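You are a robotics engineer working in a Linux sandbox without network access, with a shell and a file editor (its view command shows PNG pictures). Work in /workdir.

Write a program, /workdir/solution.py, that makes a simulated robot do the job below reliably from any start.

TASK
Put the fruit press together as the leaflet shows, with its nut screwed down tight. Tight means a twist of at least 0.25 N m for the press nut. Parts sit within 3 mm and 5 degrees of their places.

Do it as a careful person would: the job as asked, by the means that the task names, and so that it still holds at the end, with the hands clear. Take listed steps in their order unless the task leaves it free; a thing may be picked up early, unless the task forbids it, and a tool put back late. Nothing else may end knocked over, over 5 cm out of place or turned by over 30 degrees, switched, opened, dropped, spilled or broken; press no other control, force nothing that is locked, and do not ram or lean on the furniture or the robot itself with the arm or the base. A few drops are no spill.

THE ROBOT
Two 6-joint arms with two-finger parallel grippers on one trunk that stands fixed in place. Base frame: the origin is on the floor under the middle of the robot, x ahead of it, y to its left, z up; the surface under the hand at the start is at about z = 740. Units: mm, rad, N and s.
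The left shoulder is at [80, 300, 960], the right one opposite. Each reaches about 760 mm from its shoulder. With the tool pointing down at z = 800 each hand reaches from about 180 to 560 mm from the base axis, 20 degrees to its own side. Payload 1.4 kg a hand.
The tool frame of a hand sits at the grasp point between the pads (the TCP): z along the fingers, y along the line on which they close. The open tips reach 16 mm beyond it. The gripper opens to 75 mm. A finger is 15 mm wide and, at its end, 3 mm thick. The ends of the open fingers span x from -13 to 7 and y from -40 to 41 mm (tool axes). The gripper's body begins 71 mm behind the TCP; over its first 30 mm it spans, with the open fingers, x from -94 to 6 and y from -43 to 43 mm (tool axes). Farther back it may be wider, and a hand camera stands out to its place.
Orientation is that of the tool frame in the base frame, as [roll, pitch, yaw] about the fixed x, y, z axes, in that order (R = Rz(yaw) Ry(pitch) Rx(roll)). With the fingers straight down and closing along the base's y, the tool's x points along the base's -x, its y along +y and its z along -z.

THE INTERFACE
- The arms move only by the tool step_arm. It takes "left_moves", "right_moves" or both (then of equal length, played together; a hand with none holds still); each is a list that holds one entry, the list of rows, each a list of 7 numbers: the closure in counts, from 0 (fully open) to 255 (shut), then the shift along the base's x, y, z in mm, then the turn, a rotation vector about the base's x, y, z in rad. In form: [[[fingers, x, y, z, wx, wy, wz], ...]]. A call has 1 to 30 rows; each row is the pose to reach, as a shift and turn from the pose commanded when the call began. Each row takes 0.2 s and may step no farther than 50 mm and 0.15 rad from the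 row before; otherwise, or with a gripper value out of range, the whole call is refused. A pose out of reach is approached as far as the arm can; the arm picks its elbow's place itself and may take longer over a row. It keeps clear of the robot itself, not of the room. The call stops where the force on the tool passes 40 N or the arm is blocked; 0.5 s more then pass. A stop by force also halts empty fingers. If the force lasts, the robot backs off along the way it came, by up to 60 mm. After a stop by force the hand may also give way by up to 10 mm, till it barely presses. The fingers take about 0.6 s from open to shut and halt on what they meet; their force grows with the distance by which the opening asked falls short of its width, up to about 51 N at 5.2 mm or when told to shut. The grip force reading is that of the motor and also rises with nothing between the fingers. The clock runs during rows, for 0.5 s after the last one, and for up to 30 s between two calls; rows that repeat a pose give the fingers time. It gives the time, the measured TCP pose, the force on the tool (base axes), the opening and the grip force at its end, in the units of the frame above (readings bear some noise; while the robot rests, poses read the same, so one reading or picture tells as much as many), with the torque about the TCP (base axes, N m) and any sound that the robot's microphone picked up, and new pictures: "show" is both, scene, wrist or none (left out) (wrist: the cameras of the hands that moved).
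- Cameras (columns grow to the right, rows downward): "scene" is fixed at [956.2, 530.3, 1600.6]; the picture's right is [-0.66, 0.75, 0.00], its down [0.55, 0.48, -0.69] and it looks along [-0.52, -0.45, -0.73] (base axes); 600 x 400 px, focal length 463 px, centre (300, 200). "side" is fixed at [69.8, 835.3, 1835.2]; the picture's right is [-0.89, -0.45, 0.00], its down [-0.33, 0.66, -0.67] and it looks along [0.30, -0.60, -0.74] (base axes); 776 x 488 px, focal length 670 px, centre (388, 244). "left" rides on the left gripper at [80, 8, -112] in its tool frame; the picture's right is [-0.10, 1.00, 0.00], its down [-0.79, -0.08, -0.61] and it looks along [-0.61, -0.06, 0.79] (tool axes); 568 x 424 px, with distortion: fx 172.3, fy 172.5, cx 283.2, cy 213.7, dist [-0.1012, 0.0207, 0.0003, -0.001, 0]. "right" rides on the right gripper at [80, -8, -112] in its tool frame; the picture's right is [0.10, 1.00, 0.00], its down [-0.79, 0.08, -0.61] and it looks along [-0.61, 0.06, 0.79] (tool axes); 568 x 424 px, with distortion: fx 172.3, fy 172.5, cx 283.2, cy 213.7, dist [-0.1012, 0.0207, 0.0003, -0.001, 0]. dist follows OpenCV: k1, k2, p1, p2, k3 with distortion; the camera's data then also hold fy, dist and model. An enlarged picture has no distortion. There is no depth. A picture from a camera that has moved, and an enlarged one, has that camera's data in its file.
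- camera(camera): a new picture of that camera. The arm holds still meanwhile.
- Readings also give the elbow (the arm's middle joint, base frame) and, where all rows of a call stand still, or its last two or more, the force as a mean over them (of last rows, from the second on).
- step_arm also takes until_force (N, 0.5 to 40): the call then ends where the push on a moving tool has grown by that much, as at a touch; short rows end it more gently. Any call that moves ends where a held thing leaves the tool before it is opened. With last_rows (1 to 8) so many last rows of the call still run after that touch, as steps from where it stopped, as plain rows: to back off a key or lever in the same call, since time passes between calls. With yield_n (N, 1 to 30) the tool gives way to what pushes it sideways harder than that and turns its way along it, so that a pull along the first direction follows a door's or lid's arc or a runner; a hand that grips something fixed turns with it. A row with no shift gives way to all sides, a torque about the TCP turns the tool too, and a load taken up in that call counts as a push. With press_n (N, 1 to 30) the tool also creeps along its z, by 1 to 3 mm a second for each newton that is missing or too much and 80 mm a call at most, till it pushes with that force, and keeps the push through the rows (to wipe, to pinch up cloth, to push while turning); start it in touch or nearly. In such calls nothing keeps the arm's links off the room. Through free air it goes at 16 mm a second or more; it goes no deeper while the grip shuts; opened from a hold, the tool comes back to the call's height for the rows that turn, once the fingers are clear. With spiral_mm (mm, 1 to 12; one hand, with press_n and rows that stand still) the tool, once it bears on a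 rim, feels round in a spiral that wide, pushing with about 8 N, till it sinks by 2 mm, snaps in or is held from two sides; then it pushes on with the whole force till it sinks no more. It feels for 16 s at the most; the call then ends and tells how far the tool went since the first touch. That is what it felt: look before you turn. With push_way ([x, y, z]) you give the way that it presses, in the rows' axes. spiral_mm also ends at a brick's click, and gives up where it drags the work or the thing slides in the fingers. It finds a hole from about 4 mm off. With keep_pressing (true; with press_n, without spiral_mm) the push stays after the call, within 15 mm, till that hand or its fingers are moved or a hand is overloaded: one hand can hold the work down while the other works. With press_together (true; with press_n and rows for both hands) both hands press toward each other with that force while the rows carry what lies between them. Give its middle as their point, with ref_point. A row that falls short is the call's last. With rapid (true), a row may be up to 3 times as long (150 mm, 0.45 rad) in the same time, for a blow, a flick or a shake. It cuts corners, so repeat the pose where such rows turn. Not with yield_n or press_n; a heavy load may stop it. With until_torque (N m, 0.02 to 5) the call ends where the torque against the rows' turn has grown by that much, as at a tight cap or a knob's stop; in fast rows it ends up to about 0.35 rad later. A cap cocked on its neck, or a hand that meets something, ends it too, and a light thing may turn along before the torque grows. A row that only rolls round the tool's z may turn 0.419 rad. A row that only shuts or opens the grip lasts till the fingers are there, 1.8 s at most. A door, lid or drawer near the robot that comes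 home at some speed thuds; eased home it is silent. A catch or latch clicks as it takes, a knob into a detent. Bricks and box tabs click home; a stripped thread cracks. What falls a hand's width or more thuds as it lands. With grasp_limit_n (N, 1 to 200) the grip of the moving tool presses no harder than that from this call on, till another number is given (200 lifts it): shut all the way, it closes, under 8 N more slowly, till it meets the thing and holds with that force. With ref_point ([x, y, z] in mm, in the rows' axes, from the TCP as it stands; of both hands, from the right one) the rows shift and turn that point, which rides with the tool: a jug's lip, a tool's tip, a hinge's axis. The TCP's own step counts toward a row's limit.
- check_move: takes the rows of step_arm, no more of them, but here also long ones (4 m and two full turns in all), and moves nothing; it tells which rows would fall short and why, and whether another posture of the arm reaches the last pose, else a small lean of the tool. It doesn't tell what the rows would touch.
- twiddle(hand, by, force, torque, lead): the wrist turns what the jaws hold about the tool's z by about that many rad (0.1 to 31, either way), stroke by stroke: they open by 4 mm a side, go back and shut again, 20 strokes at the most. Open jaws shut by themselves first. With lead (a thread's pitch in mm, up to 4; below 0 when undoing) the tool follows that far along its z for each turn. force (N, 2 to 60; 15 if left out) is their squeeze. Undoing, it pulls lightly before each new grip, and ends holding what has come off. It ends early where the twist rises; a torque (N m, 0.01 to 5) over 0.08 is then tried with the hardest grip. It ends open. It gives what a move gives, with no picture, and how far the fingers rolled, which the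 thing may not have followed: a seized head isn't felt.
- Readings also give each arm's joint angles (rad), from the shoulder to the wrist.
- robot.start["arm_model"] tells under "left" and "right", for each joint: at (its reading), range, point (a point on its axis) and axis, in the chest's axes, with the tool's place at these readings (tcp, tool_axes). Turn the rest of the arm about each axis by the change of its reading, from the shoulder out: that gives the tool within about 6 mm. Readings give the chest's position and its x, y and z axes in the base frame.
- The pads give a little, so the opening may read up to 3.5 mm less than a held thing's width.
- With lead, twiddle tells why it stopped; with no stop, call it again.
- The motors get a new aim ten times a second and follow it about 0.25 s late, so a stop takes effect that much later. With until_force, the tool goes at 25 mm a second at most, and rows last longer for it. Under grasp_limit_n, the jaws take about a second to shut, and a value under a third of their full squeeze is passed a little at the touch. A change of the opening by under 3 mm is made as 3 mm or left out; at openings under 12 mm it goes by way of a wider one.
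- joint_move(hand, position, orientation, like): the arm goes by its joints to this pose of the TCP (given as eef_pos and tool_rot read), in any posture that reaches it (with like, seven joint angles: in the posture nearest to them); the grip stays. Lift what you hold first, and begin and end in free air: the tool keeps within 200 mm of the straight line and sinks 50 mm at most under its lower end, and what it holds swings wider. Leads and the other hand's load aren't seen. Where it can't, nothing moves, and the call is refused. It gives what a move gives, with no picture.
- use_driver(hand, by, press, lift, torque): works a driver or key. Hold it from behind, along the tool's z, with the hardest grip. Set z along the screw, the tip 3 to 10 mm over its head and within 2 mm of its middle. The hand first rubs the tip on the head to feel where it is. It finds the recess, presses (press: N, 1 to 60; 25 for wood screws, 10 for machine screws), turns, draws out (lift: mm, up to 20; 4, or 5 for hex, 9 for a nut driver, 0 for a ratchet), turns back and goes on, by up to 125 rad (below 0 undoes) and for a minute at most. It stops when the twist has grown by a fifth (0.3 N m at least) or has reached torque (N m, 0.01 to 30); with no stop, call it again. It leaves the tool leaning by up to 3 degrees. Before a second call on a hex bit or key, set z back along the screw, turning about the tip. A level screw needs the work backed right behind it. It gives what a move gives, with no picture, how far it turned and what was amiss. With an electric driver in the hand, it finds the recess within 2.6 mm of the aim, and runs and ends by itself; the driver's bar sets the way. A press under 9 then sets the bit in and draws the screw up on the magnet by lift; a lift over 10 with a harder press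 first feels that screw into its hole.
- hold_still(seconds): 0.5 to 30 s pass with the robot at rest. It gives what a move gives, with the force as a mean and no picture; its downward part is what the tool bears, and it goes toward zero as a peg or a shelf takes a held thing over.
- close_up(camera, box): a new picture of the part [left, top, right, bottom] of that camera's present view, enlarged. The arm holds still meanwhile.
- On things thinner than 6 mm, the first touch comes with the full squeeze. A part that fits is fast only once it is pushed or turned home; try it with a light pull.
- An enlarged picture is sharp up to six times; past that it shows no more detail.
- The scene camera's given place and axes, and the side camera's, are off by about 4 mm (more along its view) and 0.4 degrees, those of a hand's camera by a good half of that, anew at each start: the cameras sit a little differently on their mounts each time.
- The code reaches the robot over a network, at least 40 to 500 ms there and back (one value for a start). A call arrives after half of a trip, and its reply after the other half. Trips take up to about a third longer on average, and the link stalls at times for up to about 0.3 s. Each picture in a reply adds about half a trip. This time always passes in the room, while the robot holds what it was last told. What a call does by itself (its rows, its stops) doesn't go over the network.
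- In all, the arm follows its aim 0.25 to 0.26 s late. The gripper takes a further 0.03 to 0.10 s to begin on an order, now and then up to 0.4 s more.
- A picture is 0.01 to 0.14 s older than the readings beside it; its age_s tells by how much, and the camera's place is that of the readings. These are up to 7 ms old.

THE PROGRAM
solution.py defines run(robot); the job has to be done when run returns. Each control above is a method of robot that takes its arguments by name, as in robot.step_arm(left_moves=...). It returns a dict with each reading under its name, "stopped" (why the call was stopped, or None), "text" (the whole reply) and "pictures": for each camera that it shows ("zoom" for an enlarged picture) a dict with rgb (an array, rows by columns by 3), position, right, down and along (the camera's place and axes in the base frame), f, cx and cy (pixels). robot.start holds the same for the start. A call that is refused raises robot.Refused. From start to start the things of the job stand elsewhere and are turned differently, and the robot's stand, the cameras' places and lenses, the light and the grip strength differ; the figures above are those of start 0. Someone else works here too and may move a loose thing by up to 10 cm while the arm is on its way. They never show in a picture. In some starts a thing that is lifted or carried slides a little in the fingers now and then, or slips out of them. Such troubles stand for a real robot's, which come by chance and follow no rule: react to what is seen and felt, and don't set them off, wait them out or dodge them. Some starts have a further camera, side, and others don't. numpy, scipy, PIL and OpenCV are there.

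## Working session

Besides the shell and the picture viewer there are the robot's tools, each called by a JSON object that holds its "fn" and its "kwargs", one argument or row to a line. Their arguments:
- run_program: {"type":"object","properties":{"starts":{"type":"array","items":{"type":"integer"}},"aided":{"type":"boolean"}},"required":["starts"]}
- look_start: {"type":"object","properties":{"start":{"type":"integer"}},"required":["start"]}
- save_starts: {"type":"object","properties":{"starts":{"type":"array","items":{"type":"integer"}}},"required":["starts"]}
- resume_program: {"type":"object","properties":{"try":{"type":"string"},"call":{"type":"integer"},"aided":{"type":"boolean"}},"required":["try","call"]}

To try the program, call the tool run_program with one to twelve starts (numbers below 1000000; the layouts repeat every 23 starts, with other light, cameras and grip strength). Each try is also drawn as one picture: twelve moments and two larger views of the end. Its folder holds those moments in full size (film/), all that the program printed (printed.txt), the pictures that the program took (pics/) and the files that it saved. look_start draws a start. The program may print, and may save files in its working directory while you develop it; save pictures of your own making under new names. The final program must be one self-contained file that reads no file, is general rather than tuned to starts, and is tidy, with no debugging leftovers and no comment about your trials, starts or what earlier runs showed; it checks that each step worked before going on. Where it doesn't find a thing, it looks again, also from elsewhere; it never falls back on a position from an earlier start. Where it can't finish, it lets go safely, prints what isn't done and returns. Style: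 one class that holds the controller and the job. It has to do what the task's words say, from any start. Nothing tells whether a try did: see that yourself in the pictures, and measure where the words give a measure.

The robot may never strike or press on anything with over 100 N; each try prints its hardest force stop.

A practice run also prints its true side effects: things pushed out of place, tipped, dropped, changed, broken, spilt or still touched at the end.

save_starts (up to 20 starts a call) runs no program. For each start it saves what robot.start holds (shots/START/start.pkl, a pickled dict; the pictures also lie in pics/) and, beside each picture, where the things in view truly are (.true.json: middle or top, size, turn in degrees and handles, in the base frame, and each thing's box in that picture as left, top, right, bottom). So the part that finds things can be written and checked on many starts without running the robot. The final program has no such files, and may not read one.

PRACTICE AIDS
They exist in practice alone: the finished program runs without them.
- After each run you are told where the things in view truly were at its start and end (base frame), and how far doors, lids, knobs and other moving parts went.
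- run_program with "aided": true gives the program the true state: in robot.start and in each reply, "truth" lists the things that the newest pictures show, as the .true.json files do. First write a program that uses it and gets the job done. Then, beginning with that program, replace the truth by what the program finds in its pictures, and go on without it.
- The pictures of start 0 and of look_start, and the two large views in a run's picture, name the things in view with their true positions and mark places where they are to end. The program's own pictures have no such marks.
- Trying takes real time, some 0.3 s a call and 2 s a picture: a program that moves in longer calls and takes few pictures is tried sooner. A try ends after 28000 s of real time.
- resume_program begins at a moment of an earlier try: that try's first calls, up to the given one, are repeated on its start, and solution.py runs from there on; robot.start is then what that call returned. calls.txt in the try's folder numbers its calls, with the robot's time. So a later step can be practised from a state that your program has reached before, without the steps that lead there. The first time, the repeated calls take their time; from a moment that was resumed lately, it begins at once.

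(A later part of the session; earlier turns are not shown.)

```bash
cd /workdir; wc -l src/*.py dev/*.py dev/*.sh
```

```text
   215 src/a_geo.py
   162 src/b_solid.py
   260 src/c_parts.py
   258 src/d_vision.py
   420 src/e_job.py
   495 src/f_job.py
    48 dev/ba.py
    29 dev/bench.py
    37 dev/bench_make.py
    31 dev/calib.py
    71 dev/dims.py
    26 dev/e1.py
    42 dev/e2.py
    19 dev/e3.py
    29 dev/e4.py
    53 dev/exp_base.py
    22 dev/fake.py
    46 dev/fit0.py
    15 dev/grid.py
    21 dev/h1.py
    15 dev/h3.py
   108 dev/kin.py
    10 dev/load.py
     4 dev/load2.py
    16 dev/mont.py
    33 dev/off.py
     7 dev/plot.py
    35 dev/shapes0.py
     5 dev/sub.py
    14 dev/t1.py
    22 dev/t2.py
     5 dev/t3.py
    14 dev/t4.py
    30 dev/t5.py
    16 dev/t6.py
    19 dev/t7.py
    42 dev/tools.py
    14 dev/u1.py
    19 dev/u2.py
    31 dev/u3.py
    10 dev/u4.py
    20 dev/u5.py
    38 dev/u6.py
    11 dev/u7.py
    22 dev/u8.py
    33 dev/u9.py
    17 dev/v1.py
     8 dev/v2.py
     6 dev/v3.py
    12 dev/v4.py
    19 dev/v5.py
   229 dev/vis.py
    13 dev/w1.py
    18 dev/w2.py
    19 dev/w3.py
    21 dev/w4.py
     8 dev/w5.py
    17 dev/w6.py
   170 dev/wrap.py
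    58 dev/x0.py
    65 dev/x1.py
    66 dev/x2.py
    71 dev/x3.py
    10 dev/x4.py
    34 dev/y1.py
    23 dev/y2.py
    18 dev/y3.py
    21 dev/z1.py
     6 dev/build.sh
     4 dev/lg.sh
    19 dev/res.sh
  3844 total
```

```bash
cd /workdir; cat src/a_geo.py src/b_solid.py
```

```text
"""Assembles the fruit press as its leaflet shows and screws its nut down tight.

Every part is found by fitting its model to the edges in the pictures. The bolted base is the landmark against which
the arms and cameras are calibrated. Lengths are in mm, angles in rad, poses are 4 x 4 matrices in the base frame.
"""
from contextlib import suppress
from dataclasses import make_dataclass
from functools import cache
from itertools import product
from types import SimpleNamespace

import cv2
import numpy as np
from scipy.optimize import linear_sum_assignment
from scipy.spatial.transform import Rotation

BENCH_Z = 740.0
UP = np.array([0.0, 0.0, 1.0])


# ---------------------------------------------------------------------------------------------------- geometry

def unit(v):
    v = np.asarray(v, float)
    return v / np.maximum(np.linalg.norm(v, axis=-1, keepdims=True), 1e-12)


def rot(v):
    angle = np.linalg.norm(v)
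    x, y, z = np.divide(v, max(angle, 1e-12))
    K = np.array([[0, -z, y], [z, 0, -x], [-y, x, 0]])
    return np.eye(3) + np.sin(angle) * K + (1 - np.cos(angle)) * K @ K


def rotvec(R):
    return Rotation.from_matrix(R).as_rotvec()


def about(axis, angle):
    """Turns about the x, y or z axis (0, 1, 2); the angle may be an array."""
    R = np.zeros(np.shape(angle) + (3, 3))
    i, j = (axis + 1) % 3, (axis + 2) % 3
    R[..., axis, axis] = 1
    R[..., i, i] = R[..., j, j] = np.cos(angle)
    R[..., j, i] = np.sin(angle)
    R[..., i, j] = -R[..., j, i]
    return R


def pose(p=(0, 0, 0), R=np.eye(3)):
    T = np.zeros(np.broadcast_shapes(np.shape(p)[:-1], np.shape(R)[:-2]) + (4, 4))
    T[..., :3, :3], T[..., :3, 3], T[..., 3, 3] = R, p, 1
    return T


def standing(x=0.0, y=0.0, z=0.0, yaw=0.0):
    return pose([x, y, z], about(2, yaw))


def turned(count):
    """That many even turns about the vertical."""
    return pose(R=about(2, 2 * np.pi * np.arange(count) / count))


def inv(T):
    return pose(-T[:3, :3].T @ T[:3, 3], T[:3, :3].T)


def apply(T, points):
    return np.asarray(points, float) @ T[:3, :3].T + T[:3, 3]


def shifted(T, shift):
    return pose(shift) @ T


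def twist(T, x):
    """T shifted by x[:3] and turned by x[3:] about its own origin, in base axes."""
    return pose(T[:3, 3] + x[:3], rot(x[3:]) @ T[:3, :3])


def offset(T, origin):
    """The twist that takes origin to T."""
    return np.r_[T[:3, 3] - origin[:3, 3], rotvec(T[:3, :3] @ origin[:3, :3].T)]


def between(start, end, mm, rad):
    """Poses on the straight way from start (left out) to end, in steps of at most that size."""
    way = offset(end, start)
    count = int(max(np.linalg.norm(way[:3]) / mm, np.linalg.norm(way[3:]) / rad)) + 1
    return [twist(start, way * (k + 1) / count) for k in range(count)]


def yaw_of(T):
    return np.arctan2(T[1, 0], T[0, 0])


def tilt_of(T):
    return np.arccos(np.clip(T[2, 2], -1, 1))


def doubt(shift, rise, tilt, turn):
    """Covariance of a pose from its spreads in the plane, in height, in tilt and about the vertical."""
    return np.diag(np.square([shift, shift, rise, tilt, tilt, turn]))


# -------------------------------------------------------------------------------------------------------- arms

SIDE = {'left': 1.0, 'right': -1.0}
SHOULDER = {hand: np.array([60, 300 * side, 960]) for hand, side in SIDE.items()}
UPPER_ARM, FOREARM, WRIST = 264.0, 252.23, 74.0
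TCP_FROM_WRIST = np.array([44.0, 0.0, 166.3])
DOWNWARD = np.diag([-1.0, 1.0, -1.0])
JOINT_LOW = np.array([-2.5, -1.536, 0.5, -1.536, -1.536, -2.059])
JOINT_HIGH = np.array([2.5, 2.059, 3.054, 1.536, 1.536, 2.059])
GRAVITY = np.array([0, 0, -9.81])
STIFFNESS = np.array([80.0, 80.0, 80.0, 10.0, 10.0, 10.0])  # N m / rad
LAG = np.radians([0.43, 0.85, 0.28, 0.25, 0.37, 0.38])  # how far each joint trails its aim, by friction and play
LAG_ONSET = np.radians([0.07, 0.05, 0.25, 0.25, 0.13, 0.15])  # the travel over which half of that builds up
LEVERS = np.array([500.0, 500.0, 400.0, 250.0, 250.0, 250.0])  # mm of way that a rad of each joint counts for


# What parts the true tool from the read one: the joints' offsets, their sag under weight, their play, the links'
# lengths, the shoulder's place, the camera's seat, and a rest that holds only near the place where it was seen.
OFFSETS, SAG, PLAY, STRETCH, MOUNT, SEAT, REST = map(slice, (0, 6, 10, 13, 15, 18, 24), (6, 10, 13, 15, 18, 24, 30))
IDEAL = np.zeros(30)
ARM_TYPICAL = np.r_[np.zeros(6), np.radians([0.04, 0.03, 0.25, 0.9]), np.radians([0.2, 0.05, 0.04]), np.zeros(17)]
ARM_SPREAD = np.r_[np.radians([0.7, 0.8, 0.8, 2.5, 2.5, 3.5]), np.radians([0.04, 0.06, 0.1, 0.3]),
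                   np.radians([0.05, 0.04, 0.03]), [1.5, 1.5], [6.0, 4.0, 3.0], [2.0, 2.0, 4.0], np.radians([0.25] * 3),
                   np.radians([0.05, 0.05, 0.07, 0.1, 0.1, 0.1])]

# All that is learnt from the landmark: its own pose, the scene camera's error and each arm's errors.
PRESS, SCENE, ARM = slice(0, 3), slice(3, 9), {'left': slice(9, 39), 'right': slice(39, 69)}


def chain(hand, q, errors=IDEAL):
    """Tool pose, a point on each joint's axis, and the axes; q may hold many postures."""
    q = np.moveaxis(q, -1, 0)
    turn = about(2, q[0])
    out, across = turn[..., 0], turn[..., 1]
    upper, fore = [UPPER_ARM, FOREARM] + errors[STRETCH]

    def link(length, rise):
        return length * (np.cos(rise)[..., None] * out + np.sin(rise)[..., None] * UP)

    lean = np.pi - q[1] - q[2] - q[3]
    shoulder = SHOULDER[hand] + errors[MOUNT] + 20 * out
    elbow = shoulder + link(upper, np.pi / 2 - q[1])
    hinge = elbow + link(fore, 1.811 - q[1] - q[2])
    wrist = hinge + link(WRIST, lean - np.pi / 2)
    leaned = turn @ about(1, -lean)
    R = leaned @ about(0, q[4]) @ about(2, q[5]) @ DOWNWARD
    points = np.stack([shoulder - 20 * out, shoulder, elbow, hinge, wrist, wrist], -2)
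    axes = np.stack([turn[..., 2], across, across, across, leaned[..., 0], -R[..., 2]], -2)
    return pose(wrist + R @ TCP_FROM_WRIST, R), points, axes


def forward(hand, q, errors=IDEAL):
    return chain(hand, q, errors)[0]


def inverse(hand, T, errors=IDEAL):
    """Joint angles for tool poses; a pose out of reach gives a stretched arm."""
    R = T[..., :3, :3]
    upper, fore = [UPPER_ARM, FOREARM] + errors[STRETCH]
    wrist = T[..., :3, 3] - R @ TCP_FROM_WRIST - SHOULDER[hand] - errors[MOUNT]
    turn = np.arctan2(wrist[..., 1], wrist[..., 0])
    M = about(2, -turn) @ R @ DOWNWARD
    lean = np.arctan2(-M[..., 0, 2], M[..., 2, 2])
    x = np.hypot(wrist[..., 0], wrist[..., 1]) - 20 - WRIST * np.sin(lean)
    z = wrist[..., 2] + WRIST * np.cos(lean)
    bend = np.arccos(np.clip((x * x + z * z - upper ** 2 - fore ** 2) / (2 * upper * fore), -1, 1))
    rise = np.arctan2(z, x) + np.arctan2(fore * np.sin(bend), upper + fore * np.cos(bend))
    q1, q2 = np.pi / 2 - rise, 1.811 - np.pi / 2 + bend
    return np.stack([turn, q1, q2, np.pi - q1 - q2 - lean, np.arcsin(np.clip(-M[..., 1, 2], -1, 1)),
                     np.arctan2(M[..., 1, 0], M[..., 1, 1])], -1)


def within_range(q):
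    """The posture within the joints' ranges; an arm stretched too far is drawn back along its line."""
    return (q + max(JOINT_LOW[2] - q[2], 0) * np.array([0, -0.5, 1, -0.5, 0, 0])).clip(JOINT_LOW, JOINT_HIGH)


def bearing_of(hand, point):
    return np.arctan2(*(point - SHOULDER[hand])[1::-1])


def room(q):
    """How far a posture stays within the joints' ranges."""
    return np.minimum(q - JOINT_LOW, JOINT_HIGH - q).min(-1)


def joint_torques(hand, q, point, force):
    """Torques (N m) that a force at a point on the tool puts on the joints."""
    _, points, axes = chain(hand, q)
    return (np.cross(point - points, force) * axes).sum(1) / 1000


def weight_torques(hand, q, load):
    """Torques of the arm's own weight and of a load (kg) in its fingers."""
    T, points, axes = chain(hand, q)
    centres = [points[1:3].mean(0), points[2:4].mean(0), points[3:5].mean(0), points[4],
               apply(T, [-44, 0, -100]), T[:3, 3]]
    masses = np.array([1.47, 0.98, 0.47, 0.4, 0.75, load])
    carried = np.array([1, 2, 3, 4, 5, 5])[:, None] >= np.arange(6)
    moments = (np.cross(np.array(centres)[:, None] - points, GRAVITY) * axes).sum(-1) / 1000
    return masses @ (moments * carried)


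def true_joints(hand, q, aim, load, errors):
    """The true joint angles at those readings."""
    angles = q + errors[OFFSETS] + errors[REST]
    angles[1:5] += errors[SAG] * weight_torques(hand, q, load)[1:5]
    angles[[0, 4, 5]] -= errors[PLAY] * np.tanh((aim - q)[[0, 4, 5]] / 0.003)
    return angles


# ------------------------------------------------------------------------------------------------------ shapes

# How each material's upper face looks against the bench: log brightness, log red/green, log green/blue.
BENCH, RED, OAK, BEECH, PINE, STEEL, IRON, RUBBER = range(8)
LOOKS = np.array([[0, 0, 0], [-0.45, 1.3, 0.1], [0.1, 0.42, 0.33], [0.35, 0.38, 0.5], [0.4, 0.2, 0.5],
                  [0.6, 0, 0.05], [-0.6, 0, 0], [-0.6, 0, 0]])
CHANNELS = np.array([[0.3, 0.6, 0.1], [1, -1, 0], [0, 1, -1]])
TRUST = np.array([1.0, 4.0, 3.0])


def new_shape(corners=(), planes=(), looks=(), marks=(), mark_looks=(), rods=()):
    """Convex solids (corners, planes, looks), marks on their edges (place, tangent, the two faces' normals) and
    places on round sides (rods), whose outline depends on the eye."""
    return SimpleNamespace(corners=list(corners), planes=list(planes), looks=list(looks), rods=list(rods),
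                           marks=np.reshape(marks, (-1, 4, 3)), mark_looks=np.array(mark_looks, int), packed=None)


def join(shapes):
    return new_shape(**{key: [item for shape in shapes for item in getattr(shape, key)]
                        for key in ('corners', 'planes', 'looks', 'marks', 'mark_looks', 'rods')})


def moved(shape, T):
    R, p = T[:3, :3], T[:3, 3]
    marks = shape.marks @ R.T
    marks[:, 0] += p
    planes = [np.column_stack([f[:, :3] @ R.T, f[:, 3] + f[:, :3] @ R.T @ p]) for f in shape.planes]
    return new_shape([apply(T, c) for c in shape.corners], planes, shape.looks, marks, shape.mark_looks,
                     [(T @ rod[0],) + rod[1:] for rod in shape.rods])


def mirrored(shape):
    return moved(shape, np.diag([1.0, -1.0, 1.0, 1.0]))


def around(shape, count):
    return join([moved(shape, T) for T in turned(count)])


def plain(shape):
    return new_shape(shape.corners, shape.planes, shape.looks)


def only_marks(shape, keep=slice(None)):
    return new_shape(marks=shape.marks[keep], mark_looks=shape.mark_looks[keep])


def level(xy, z):
    return np.column_stack([xy, np.full(len(xy), float(z))])


def rect(x0, x1, y0, y1, inset=0.0):
    return [(x0 + inset, y0 + inset), (x1 - inset, y0 + inset), (x1 - inset, y1 - inset), (x0 + inset, y1 - inset)]


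def loft(rings, look, step=3.0):
    """A convex solid through stacked counter-clockwise polygons."""
    rings = np.array(rings, float)
    n = rings.shape[1]
    after = np.roll(rings, -1, 1)
    sides = unit(np.cross(after[:-1] - rings[1:], after[1:] - rings[:-1]))
    low, high = (unit(np.cross(r - r.mean(0), np.roll(r, -1, 0) - r.mean(0)).sum(0)) for r in (rings[0], rings[-1]))
    bands = np.concatenate([np.tile(-low, (1, n, 1)), sides, np.tile(high, (1, n, 1))])
    normals = np.vstack([-low, high, sides.reshape(-1, 3)])
    normals = normals[np.sort(np.unique(normals.round(3) + 0.0, axis=0, return_index=True)[1])]
    edges = [(rings[k, i], after[k, i], bands[k, i], bands[k + 1, i]) for k in range(len(rings)) for i in range(n)]
    edges += [(rings[k, i], rings[k + 1, i], sides[k, i - 1], sides[k, i]) for k in range(len(sides)) for i in range(n)]
    marks = []
    for a, b, n1, n2 in edges:
        count = int(np.linalg.norm(b - a) / step + 0.4) if n1 @ n2 < 0.97 else 0
        marks += [[a + (b - a) * (j + 0.7) / (count + 0.4), unit(b - a), n1, n2] for j in range(count)]
    corners = rings.reshape(-1, 3)
    planes = np.column_stack([normals, (corners @ normals.T).max(0)])
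    return new_shape([corners], [planes], [look], marks, [look] * len(marks))


def box(x0, x1, y0, y1, z0, z1, look, top=None, foot=None, step=3.0):
    """A box; top and foot are (inset, height) of the bevels there."""
    rings = [(foot[0], z0), (0, z0 + foot[1])] if foot else [(0, z0)]
    rings += [(0, z1 - top[1]), (top[0], z1)] if top else [(0, z1)]
    return loft([level(rect(x0, x1, y0, y1, inset), z) for inset, z in rings], look, step)


def lathe(profile, look, span=(0, 2 * np.pi), step=3.0):
    """A convex (radius, height) outline, counter-clockwise, turned about z."""
    profile = np.array(profile, float)
    run = np.roll(profile, -1, 0) - profile
    out = unit(np.column_stack([run[:, 1], -run[:, 0]]))
    arc = span[1] - span[0]

    def swung(rz, a):
        return np.stack(np.broadcast_arrays(rz[..., 0] * np.cos(a), rz[..., 0] * np.sin(a), rz[..., 1]), -1)

    if profile[:, 0].min() > 0:
        cuts = np.linspace(*span, int(arc * np.sqrt(profile[:, 0].max()) / 1.7) + 2)
        solids = [[swung(profile, b), swung(profile, a)] for a, b in zip(cuts, cuts[1:])]
    else:
        solids = [[swung(p, np.linspace(0, 2 * np.pi, 16, endpoint=False)) for p in profile if p[0] > 0]]
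    marks, rods = [], []
    for i, p in enumerate(profile):
        count = int(p[0] * arc / step)
        a = span[0] + arc * (np.arange(count) + 0.5) / max(count, 1)
        marks += list(np.stack([swung(p, a), swung(np.array([1.0, 0]), a + np.pi / 2),
                                swung(out[i - 1], a), swung(out[i], a)], 1))
        count = int(np.linalg.norm(run[i]) / step + 0.4) if out[i, 0] > 0.3 else 0
        rods += [(np.eye(4), p + run[i] * (j + 0.7) / (count + 0.4), out[i], look) for j in range(count)]
    return join([loft(rings, look, np.inf) for rings in solids]
                + [new_shape(marks=marks, mark_looks=[look] * len(marks), rods=rods)])


def gaps(shape, points):
    """About how far points lie outside a shape; below 0 inside."""
    return np.min([(faces[:, :3] @ points.T - faces[:, 3:]).max(0) for faces in shape.planes], 0)


def packed(shape):
    """The solids of a shape as arrays: faces, middles and bounding radii."""
    if shape.packed is None:
        most = max(len(f) for f in shape.planes)
        faces = np.array([np.vstack([f] + [f[:1]] * (most - len(f))) for f in shape.planes])
        middles = np.array([(c.min(0) + c.max(0)) / 2 for c in shape.corners])
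        radii = np.array([np.linalg.norm(c - m, axis=1).max() for c, m in zip(shape.corners, middles)])
        shape.packed = faces, middles, radii
    return shape.packed


def cast(shape, eye, rays):
    """Distance, face normal and look of what unit rays from the eye first hit."""
    faces, middles, radii = packed(shape)
    reach, normal, look = np.full(len(rays), np.inf), np.zeros((len(rays), 3)), np.zeros(len(rays), int)
    to = middles - eye
    i, k = np.nonzero((to ** 2).sum(1) - np.maximum(rays @ to.T, 0) ** 2 < radii ** 2)
    if len(i):
        slope = np.einsum('nfc,nc->nf', faces[k, :, :3], rays[i])
        slope[np.abs(slope) < 1e-9] = 1e-9
        t = (faces[:, :, 3] - faces[:, :, :3] @ eye)[k] / slope
        enter = np.where(slope < 0, t, -np.inf)
        face, enter = enter.argmax(1), enter.max(1)
        hits = np.nonzero((enter > 0) & (enter < np.where(slope > 0, t, np.inf).min(1)))[0]
        hits = hits[np.argsort(-enter[hits])]
        reach[i[hits]], normal[i[hits]] = enter[hits], faces[k[hits], face[hits], :3]
        look[i[hits]] = np.array(shape.looks)[k[hits]]
    return reach, normal, look


def marks_from(shape, eye):
    """The edge marks of a shape, with those on the outlines of its round sides as seen from the eye."""
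    marks, looks = [shape.marks], list(shape.mark_looks)
    for T, (r, z), (nr, nz), look in shape.rods:
        e = (eye - T[:3, 3]) @ T[:3, :3]
        swing = np.arccos(np.clip((r * nr + (z - e[2]) * nz) / (nr * np.hypot(e[0], e[1]) + 1e-9), -1, 1))
        for way in (1, -1):
            a, b = np.arctan2(e[1], e[0]) + way * swing, way * 0.3
            mark = np.array([[r * np.cos(a), r * np.sin(a), z], [-nz * np.cos(a), -nz * np.sin(a), nr],
                             [nr * np.cos(a - b), nr * np.sin(a - b), nz], [nr * np.cos(a + b), nr * np.sin(a + b), nz]])
            mark = mark @ T[:3, :3].T
            mark[0] += T[:3, 3]
            marks.append(mark[None])
            looks.append(look)
    return np.concatenate(marks), np.array(looks, int)
```

```bash
cd /workdir; cat src/c_parts.py
```

```text
# ------------------------------------------------------------------------------------------------------- parts
# A part's origin lies under its middle, on what it stands on. The base's x points away from its spout.

FLOOR, WALL_TOP, SPINDLE_TOP = 45.0, 65.6, 165.4
PLATE_TOP = FLOOR + 22
BLOCK_TOP = PLATE_TOP + 66
STAVE_TOP = FLOOR + 100
NUT_SEAT = BLOCK_TOP + 16
BAR_HEIGHT, CRANK_RADIUS = 29.6, 48.0  # on the nut
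RACK_SLOTS = 42.0 * np.arange(-2, 3)
PAD, TIP = np.array([-2.0, 0, 9]), np.array([0.0, 0, 15])  # in the tool frame
FINGERTIP = np.array([(-6, 0, 16), (6.5, 0, 16)])
GAP_TO_TAKE, GAP_TO_LEAVE = 14.0, 8.0  # how much wider than a part the fingers open


def drum(radius, z0, z1, look=BENCH):
    return plain(lathe([(0, z0), (radius, z0), (radius, z1), (0, z1)], look))


def base_shape():
    wall = lathe([(95.2, FLOOR), (98.5, 41.2), (100.5, 41.2), (102.33, 65), (98.1, 65)], RED, (-2.977, 2.977), 4)
    outer = (wall.marks[:, 0, 2] > 60) | (np.hypot(*wall.marks[:, 0, :2].T) > 100)
    pocket = join([box(57.87, 61.91, -11, 11, FLOOR, WALL_TOP, RED), box(72.42, 77.56, -11, 11, FLOOR, WALL_TOP, RED)])
    divider = loft([level([(65.6, -3.5), (74.05, -6.1), (74.05, 6.1), (65.6, 3.5)], z) for z in (FLOOR, 65.8)], RED)
    foot = box(95, 126.1, -13.6, 13.6, 0, 6.4, RED)
    half = join([box(-135.3, -98, 15.73, 19.44, FLOOR, 65, RED), box(-112.95, -109.05, 11, 15.73, FLOOR, 64, RED),
                 box(-121.8, -117.85, 11, 15.73, FLOOR, 64, RED), box(-2, 2, 8.9, 58, FLOOR, 53, RED)])
    return join([plain(wall), only_marks(wall, outer), drum(100, 41.2, FLOOR, RED), half, mirrored(half),
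                 box(-135.3, -95, -19.3, 19.3, 41.2, FLOOR, RED),
                 around(join([moved(pocket, standing(yaw=np.pi / 10)), divider]), 10),
                 around(join([plain(foot), only_marks(foot, foot.marks[:, 0, 0] > 110)]), 3), drum(8.16, FLOOR, 99.6, RED),
                 lathe([(0, 99.6), (8.16, 99.6), (8.16, 163), (4.4, SPINDLE_TOP), (0, SPINDLE_TOP)], STEEL)])


def plate_shape():
    angles = np.arccos(3 / 56) * np.linspace(-1, 1, 31)
    arc = list(56.1 * np.column_stack([np.cos(angles), np.sin(angles)]))

    def slab(outline, step=np.inf):
        return loft([level(outline, 0), level(outline, 22)], OAK, step)

    side = join([slab([(3, 10), (55, 10)] + arc[18::2]), box(5, 28, 39.1, 46.1, 22, 29.7, OAK, top=(2, 2))])
    return join([only_marks(slab(arc + [(3.1, 9.9), (9.8, 9.9), (9.8, -9.9), (3.1, -9.9)], 3.0)), side, mirrored(side),
                 slab([(9.8, -10), (55, -10), (56, 0), (55, 10), (9.8, 10)]), box(16, 49.8, -12.1, 12.1, 22, 42, OAK)])


def rack_shape():
    ends = zip([-101.8, *(RACK_SLOTS + 5.9)], [*(RACK_SLOTS - 5.9), 101.8])
    return join([box(-101.8, 101.8, -30, 30, 0, 7, PINE, step=4)] + [box(a, b, -30, 30, 7, 27.4, PINE) for a, b in ends])


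def holder_shape():
    return join([box(-20.7, 20.7, -25, 25, 0, 7, PINE), around(box(2.9, 20.7, -25, 25, 7, 17.5, PINE), 2)])


def hoop_shape():
    lip = lathe([(62.7, 20), (77.2, 20), (77.2, 22), (62.7, 22)], STEEL, step=5)
    shown = (lip.marks[:, 0, 2] > 21) | (np.hypot(*lip.marks[:, 0, :2].T) < 64)
    return join([plain(lip), only_marks(lip, shown), plain(lathe([(75.2, 0), (77.2, 0), (77.2, 20), (75.2, 20)], STEEL))])


def collar_shape():
    return join([lathe([(8.73, 0), (18.05, 0), (18.05, 16), (8.73, 16)], IRON),
                 lathe([(17, 0), (28.05, 0), (28.05, 8.9), (17, 8.9)], IRON)])


def nut_shape():
    bar = lathe([(0, 17), (6.1, 17), (6.1, 58.2), (3.8, 60.5), (0, 60.5)], STEEL)
    return join([lathe([(0, 0), (17, 0), (17, 36.5), (12.8, 40.7), (0, 40.7)], RED, step=2),
                 around(moved(bar, pose([0, 0, BAR_HEIGHT], about(1, np.pi / 2))), 2)])


def tool_turn(yaw, lean):
    """The tool pointing down, leaned forward about its closing line, then turned about the vertical."""
    return about(2, yaw) @ about(1, -np.asarray(lean)) @ DOWNWARD


def grips(closing, width, places, heights, cost=0.0, rest=np.eye(4), skew=0.0):
    """Grips on a part that rests so: at that yaw of the closing line, with the pads over each of the places and the
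    fingertips at each of the heights. With a skew the fingers come askew, and turn the part as they close. Each is the
    tool's pose in the part's frame and its opening as it comes, the same as it holds, and how little it is liked."""
    leans = np.radians(range(50, 76, 5) if skew else range(-50, 71, 5))
    for yaw, lean, xy, height in product((closing - np.pi / 2, closing + np.pi / 2), leans, places, heights):
        come, hold = (inv(rest) @ pose(np.r_[xy - (R @ PAD)[:2], height - (FINGERTIP @ R.T)[:, 2].min()], R)
                      for R in tool_turn(np.array([yaw + skew, yaw]), lean))
        off_centre = np.linalg.norm(xy - np.mean(places, 0))
        yield (come, min(width + (40 if skew else GAP_TO_TAKE), 75), hold, width,
               cost + 0.8 * (lean - 0.2) ** 2 + 0.01 * off_centre + 0.04 * (height - heights[0]))


def kind(name, shape, turns, solid=None, mass=0.0, ways=(), approach=(), **traits):
    """A kind of part. turns: how often in a full turn it looks alike. solid: what stands in the hand's way. ways: the
    grips on it. approach: the stops (aside along its x, height) on the way into its place, the last one just over its
    guides. Further traits: fits, how often in a turn it fits its place; lying, the poses that it may fall over into;
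    give, how far it may shift and swing in a sound grip; slides, whether its place leaves it play; drop, the height
    from which it is let go."""
    solid = solid or plain(shape)
    skin = np.vstack([shape.marks[:, 0]] + solid.corners)
    low, high = skin.min(0), skin.max(0)
    core = np.random.default_rng(0).uniform(low, high, (3000, 3))
    part = SimpleNamespace(**{'fits': turns, 'lying': [], 'give': (1.5, 0.022), 'slides': False, 'drop': 0, **traits},
                           name=name, shape=shape, turns=turns, solid=solid, mass=mass,
                           skin=skin[np.unique((skin / 9).round(), axis=0, return_index=True)[1]],
                           core=core[gaps(shape, core) < 0][:60], middle=(low + high) / 2,
                           size=np.linalg.norm(high - low) / 2, approach=np.array([(x, 0, z) for x, z in approach]))
    part.rests = [pose(-part.middle * [1, 1, 0])] + part.lying
    part.likes = turned(turns)
    if part.lying:
        part.likes = np.vstack([part.likes, part.likes @ pose(2 * part.middle, about(0, np.pi))])
    columns = zip(*(grip for way in ways for grip in way))
    part.grips = SimpleNamespace(**dict(zip(('comes', 'spans', 'holds', 'widths', 'costs'), map(np.array, columns))))
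    return part


def loaded(stand, part, places, turns=1):
    """A stand with parts at those places in it, as one thing to look for."""
    pieces = [(stand, np.eye(4))] + [(part, T) for T in places]
    return kind(part.name, join([moved(piece.shape, T) for piece, T in pieces]), turns, stand.solid, pieces=pieces)


def tipped(axis, length, thickness):
    """The pose on the bench of a box of that length that has fallen over about that axis."""
    R = about(axis, np.pi / 2)
    return pose(thickness / 2 * UP - R @ (length / 2 * UP), R)


def along_x(*xs):
    return [(x, 0) for x in xs]


def along_y(*ys):
    return [(0, y) for y in ys]


BASE = kind('base', base_shape(), 1, join([
    around(loft([level([(55, -15), (101, -27), (101, 27), (55, 15)], z) for z in (40, 66)], RED), 12), drum(60, 40, 54),
    drum(8.3, 54, SPINDLE_TOP), box(-136, -95, -20, 20, 40, 65.5, RED),
    around(join([box(80, 105, -14, 14, 0, 40, RED), box(95, 127, -14, 14, 0, 12, RED)]), 3)]))
RACK = kind('rack', rack_shape(), 2, box(-102, 102, -30, 30, 0, 28, PINE))
HOLDER = kind('holder', holder_shape(), 2, box(-21, 21, -25, 25, 0, 18, PINE))
STRAINER = kind('strainer', box(-1.6, 1.6, -14.9, 14.9, 0, 36, STEEL, step=2), 2, None, 0.02,
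                [grips(0, 3, along_y(-4, 0, 4), [23.5]),
                 grips(np.pi / 2, 30, along_x(12, 9, 0), [0.6], 0.3, tipped(1, 36, 3.2))],
                [(0, 34), (0, 23)], lying=[tipped(1, 36, 3.2)], give=(1.0, 0.015))
PLATE = kind('half plate', plate_shape(), 1, None, 0.08,
             [grips(np.pi / 2, 24, along_x(22, 27, 33, 38, 42), [25, 29, 32]),
              grips(0, 34, [(33, y) for y in (-8, -4, 0, 4, 8)], [25, 29], 0.3),
              grips(np.pi / 2, 7, list(product((11, 17), (-42.6, 42.6))), [22], 0.6)],
             [(12, 40), (0, 25)], slides=True)
BLOCK = kind('block', box(-12, 12, -40.1, 40.1, 0, 66, BEECH), 2, None, 0.09,
             [grips(0, 24, along_y(-34, -30, -23, -12, 0, 12, 23, 30, 34), [42, 48, 53]),
              *(grips(0, 24, along_y(-33, 33), [48, 54], 1.0, skew=skew) for skew in (-np.pi / 4, np.pi / 4)),
              grips(0, 66, along_y(28, 15, 0), [3, 8], 0.6, tipped(1, 66, 24))],
             [(8, 34), (0.5, 12)], lying=[tipped(0, 66, 80.2), tipped(1, 66, 24)], slides=True)
STAVE = kind('stave', box(-5.05, 5.05, -16.5, 16.5, 0, 100, OAK, top=(1.8, 2), foot=(1.8, 2)), 2, None, 0.025,
             [grips(0, 10, along_y(-6, -3, 0, 3, 6), [76, 80]), grips(np.pi / 2, 33, [(0, 0)], [78, 84], 0.3),
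              grips(np.pi / 2, 33, along_x(40, 32, 16, 0), [1.5], 0.6, tipped(1, 100, 10.1)),
              grips(0, 10, along_y(16, 0), [16], 0.9, tipped(0, 100, 33))],
             [(0, 36), (0, 24)], lying=[tipped(1, 100, 10.1), tipped(0, 100, 33)], give=(0.7, 0.007))
HOOP = kind('hoop', hoop_shape(), 36, None, 0.2, [grips(0, 14.5, [(70, 0)], [10])], [(0, 34), (0, 23)],
            give=(1.5, 0.05), slides=True, drop=8)
COLLAR = kind('collar', collar_shape(), 24, join([drum(28, 0, 9), drum(18, 9, 16)]), 0.2,
              [grips(0, 36, [(0, 0)], [8.5])], [(0, 48), (0, 37)])
NUT = kind('nut', nut_shape(), 2, join([drum(17, 0, 41), box(-60.5, 60.5, -6, 6, 23.5, 35.7, STEEL)]), 0.29,
           [grips(np.pi / 2, 34, [(0, 0)], [14])], [(0, 19), (0, 9)], fits=24)

# Stands, with the places of what they hold at the start.
STANDS = [(RACK, STAVE, [standing(x, 0, 8) for x in RACK_SLOTS]), (HOLDER, STRAINER, [standing(z=8)])]
TRUNK = join([drum(50, 0, 900), plain(box(-130, 130, -380, 380, 0, 180, BENCH))])
LEAFLET_ZONE = loft([level(rect(190, 500, -320, 230), 0), level(rect(350, 400, -320, 230), 250)], BENCH, np.inf)

# The leaflet's steps: each part and its place on the base.
STAVE_ANGLES = np.radians([18, -18, 54, -54, -90, 90, 126, -126, 162, -162])
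STEPS = ([(STRAINER, standing(-115.4, 0, FLOOR))]
         + [(PLATE, standing(0, 0, FLOOR, yaw)) for yaw in (0, np.pi)]
         + [(BLOCK, standing(yaw=yaw) @ standing(25.5, 0, PLATE_TOP)) for yaw in (np.pi / 2, -np.pi / 2)]
         + [(STAVE, standing(yaw=yaw) @ standing(67.2, 0, FLOOR)) for yaw in STAVE_ANGLES]
         + [(HOOP, standing(z=STAVE_TOP - 19)), (COLLAR, standing(z=BLOCK_TOP)), (NUT, standing(z=SPINDLE_TOP - 5))])


# ----------------------------------------------------------------------------------------------------- gripper

# A finger's sections in the tool frame: z, back x, front x, inner y and outer y (from the pad's face).
FINGER = np.array([(16, -7.4, 5.8, 0.4, 2.2), (10, -9.6, 6.5, 0, 3.4), (-2, -20.5, 5.4, 0.2, 5.9),
                   (-20, -36.1, 7.8, 1.3, 8.8), (-42, -57.6, 6.6, 3.0, 19.5), (-60, -94, 7, 3, 25)])


@cache
def gripper_shape(opening):
    rings = [level(rect(back, front, opening / 2 + inner, opening / 2 + outer), z) for z, back, front, inner, outer in FINGER]
    finger = join([loft([rings[i + 1], rings[i]], RUBBER, 2.0) for i in range(len(rings) - 1)])
    finger = join([plain(finger), only_marks(finger, (np.abs(finger.marks[:, 1, 2]) > 0.1) & (finger.marks[:, 0, 2] > -30))])
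    return join([finger, mirrored(finger), plain(box(-94, 8, -64, 64, -88, -57, RUBBER))])


@cache
def gripper_balls(opening):
    """Balls (x, y, z, radius) that fill the gripper and its camera."""
    balls = []
    for z in (14.7, 11.5, 8, 4, 0, -4, -8.5, -13, -18, -24, -31, -39, -49):
        radius = np.interp(-z, [-16, 9, 25, 36, 46], [2.4, 7, 13, 18, 25]) / 2
        back = np.interp(-z, [-16, 4, 20, 34, 41, 49], [-6, -20, -35, -50, -60, -90])
        xs = np.linspace(7 - radius, back + 1.3 * radius, int((7 - back) / max(3.5, 1.3 * radius)) + 1)
        balls += [(x, side * (opening / 2 + radius), z, radius) for x in xs for side in (1, -1)]
    balls += [(x, y, -73, 14) for x in (-83, -63, -44, -24, -4) for y in (-33, -11, 11, 33)]
    balls += [(-44, 0, -100, 32), (-44, 0, -130, 32), (-44, 0, -170, 42), (-82, 0, -97, 17), (86, 0, -118, 20)]
    return np.array(balls + [(x, 0, -121, 9) for x in range(-10, 70, 14)])


def placed_balls(tools, balls):
    return balls[:, :3] @ tools[:, :3, :3].transpose(0, 2, 1) + tools[:, None, :3, 3]


def clearance(centres, radii, obstacles, far=30.0, bench=1.0):
    """For each set of balls (sets x balls x 3), its least distance to the (solid, pose) pairs and to the bench, where
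    the distance to the bench counts that many times."""
    x, y, z = np.moveaxis(centres, -1, 0).copy()
    least, reach = (bench * (z - BENCH_Z - radii)).min(1, initial=far), radii + far
    west, east, south, north, under = x - reach, x + reach, y - reach, y + reach, z - reach
    for solid, T in obstacles:
        corners = apply(T, np.vstack(solid.corners))
        low, high = corners.min(0), corners.max(0)
        near = (under < high[2]) & (east > low[0]) & (west < high[0]) & (north > low[1]) & (south < high[1])
        sets, balls = np.nonzero(near)
        if len(sets):
            np.minimum.at(least, sets, gaps(solid, apply(inv(T), centres[sets, balls])) - radii[balls])
    return least


def unhindered(part, T, obstacles):
    """Whether a part could be at that pose without running into the obstacles."""
    points = apply(T, np.vstack([part.skin, part.core]))
    return clearance(points[None], np.zeros(len(points)), obstacles, bench=0.6)[0] > -4


def over(tools, height):
    """Tool poses raised by that height, as far as that is possible without a shift along the closing line."""
    closing = tools[..., :3, 1]
    return shifted(tools, height * unit(UP - closing * closing[..., 2:]))


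def deck_room(tools):
    """How far tool poses stay out of the zone around its deck that the robot will not enter."""
    points = placed_balls(tools.reshape(-1, 4, 4), np.array([(0, 0, 0), (-44, 50, -73), (-44, -50, -73), (86, 0, -118)]))
    beyond = np.maximum(np.abs(points) - [130, 380, 900], 0)
    return np.linalg.norm(beyond, axis=-1).min(1).reshape(tools.shape[:-2]) - 60


def arm_shape(hand, q):
    """Rough solids for an arm's links, as they hide things from the scene camera."""
    T, points, axes = chain(hand, q)
    ends = [*points[1:5], apply(T, [-44, 0, -88])]
    links = []
    for a, b, across in zip(ends, ends[1:], [*axes[1:4], T[:3, 1]]):
        along = unit(b - a)
        link = plain(box(-42, 42, -42, 42, -30, np.linalg.norm(b - a) + 10, RUBBER, step=np.inf))
        links.append(moved(link, pose(a, np.column_stack([np.cross(across, along), across, along]))))
    return join(links)
```

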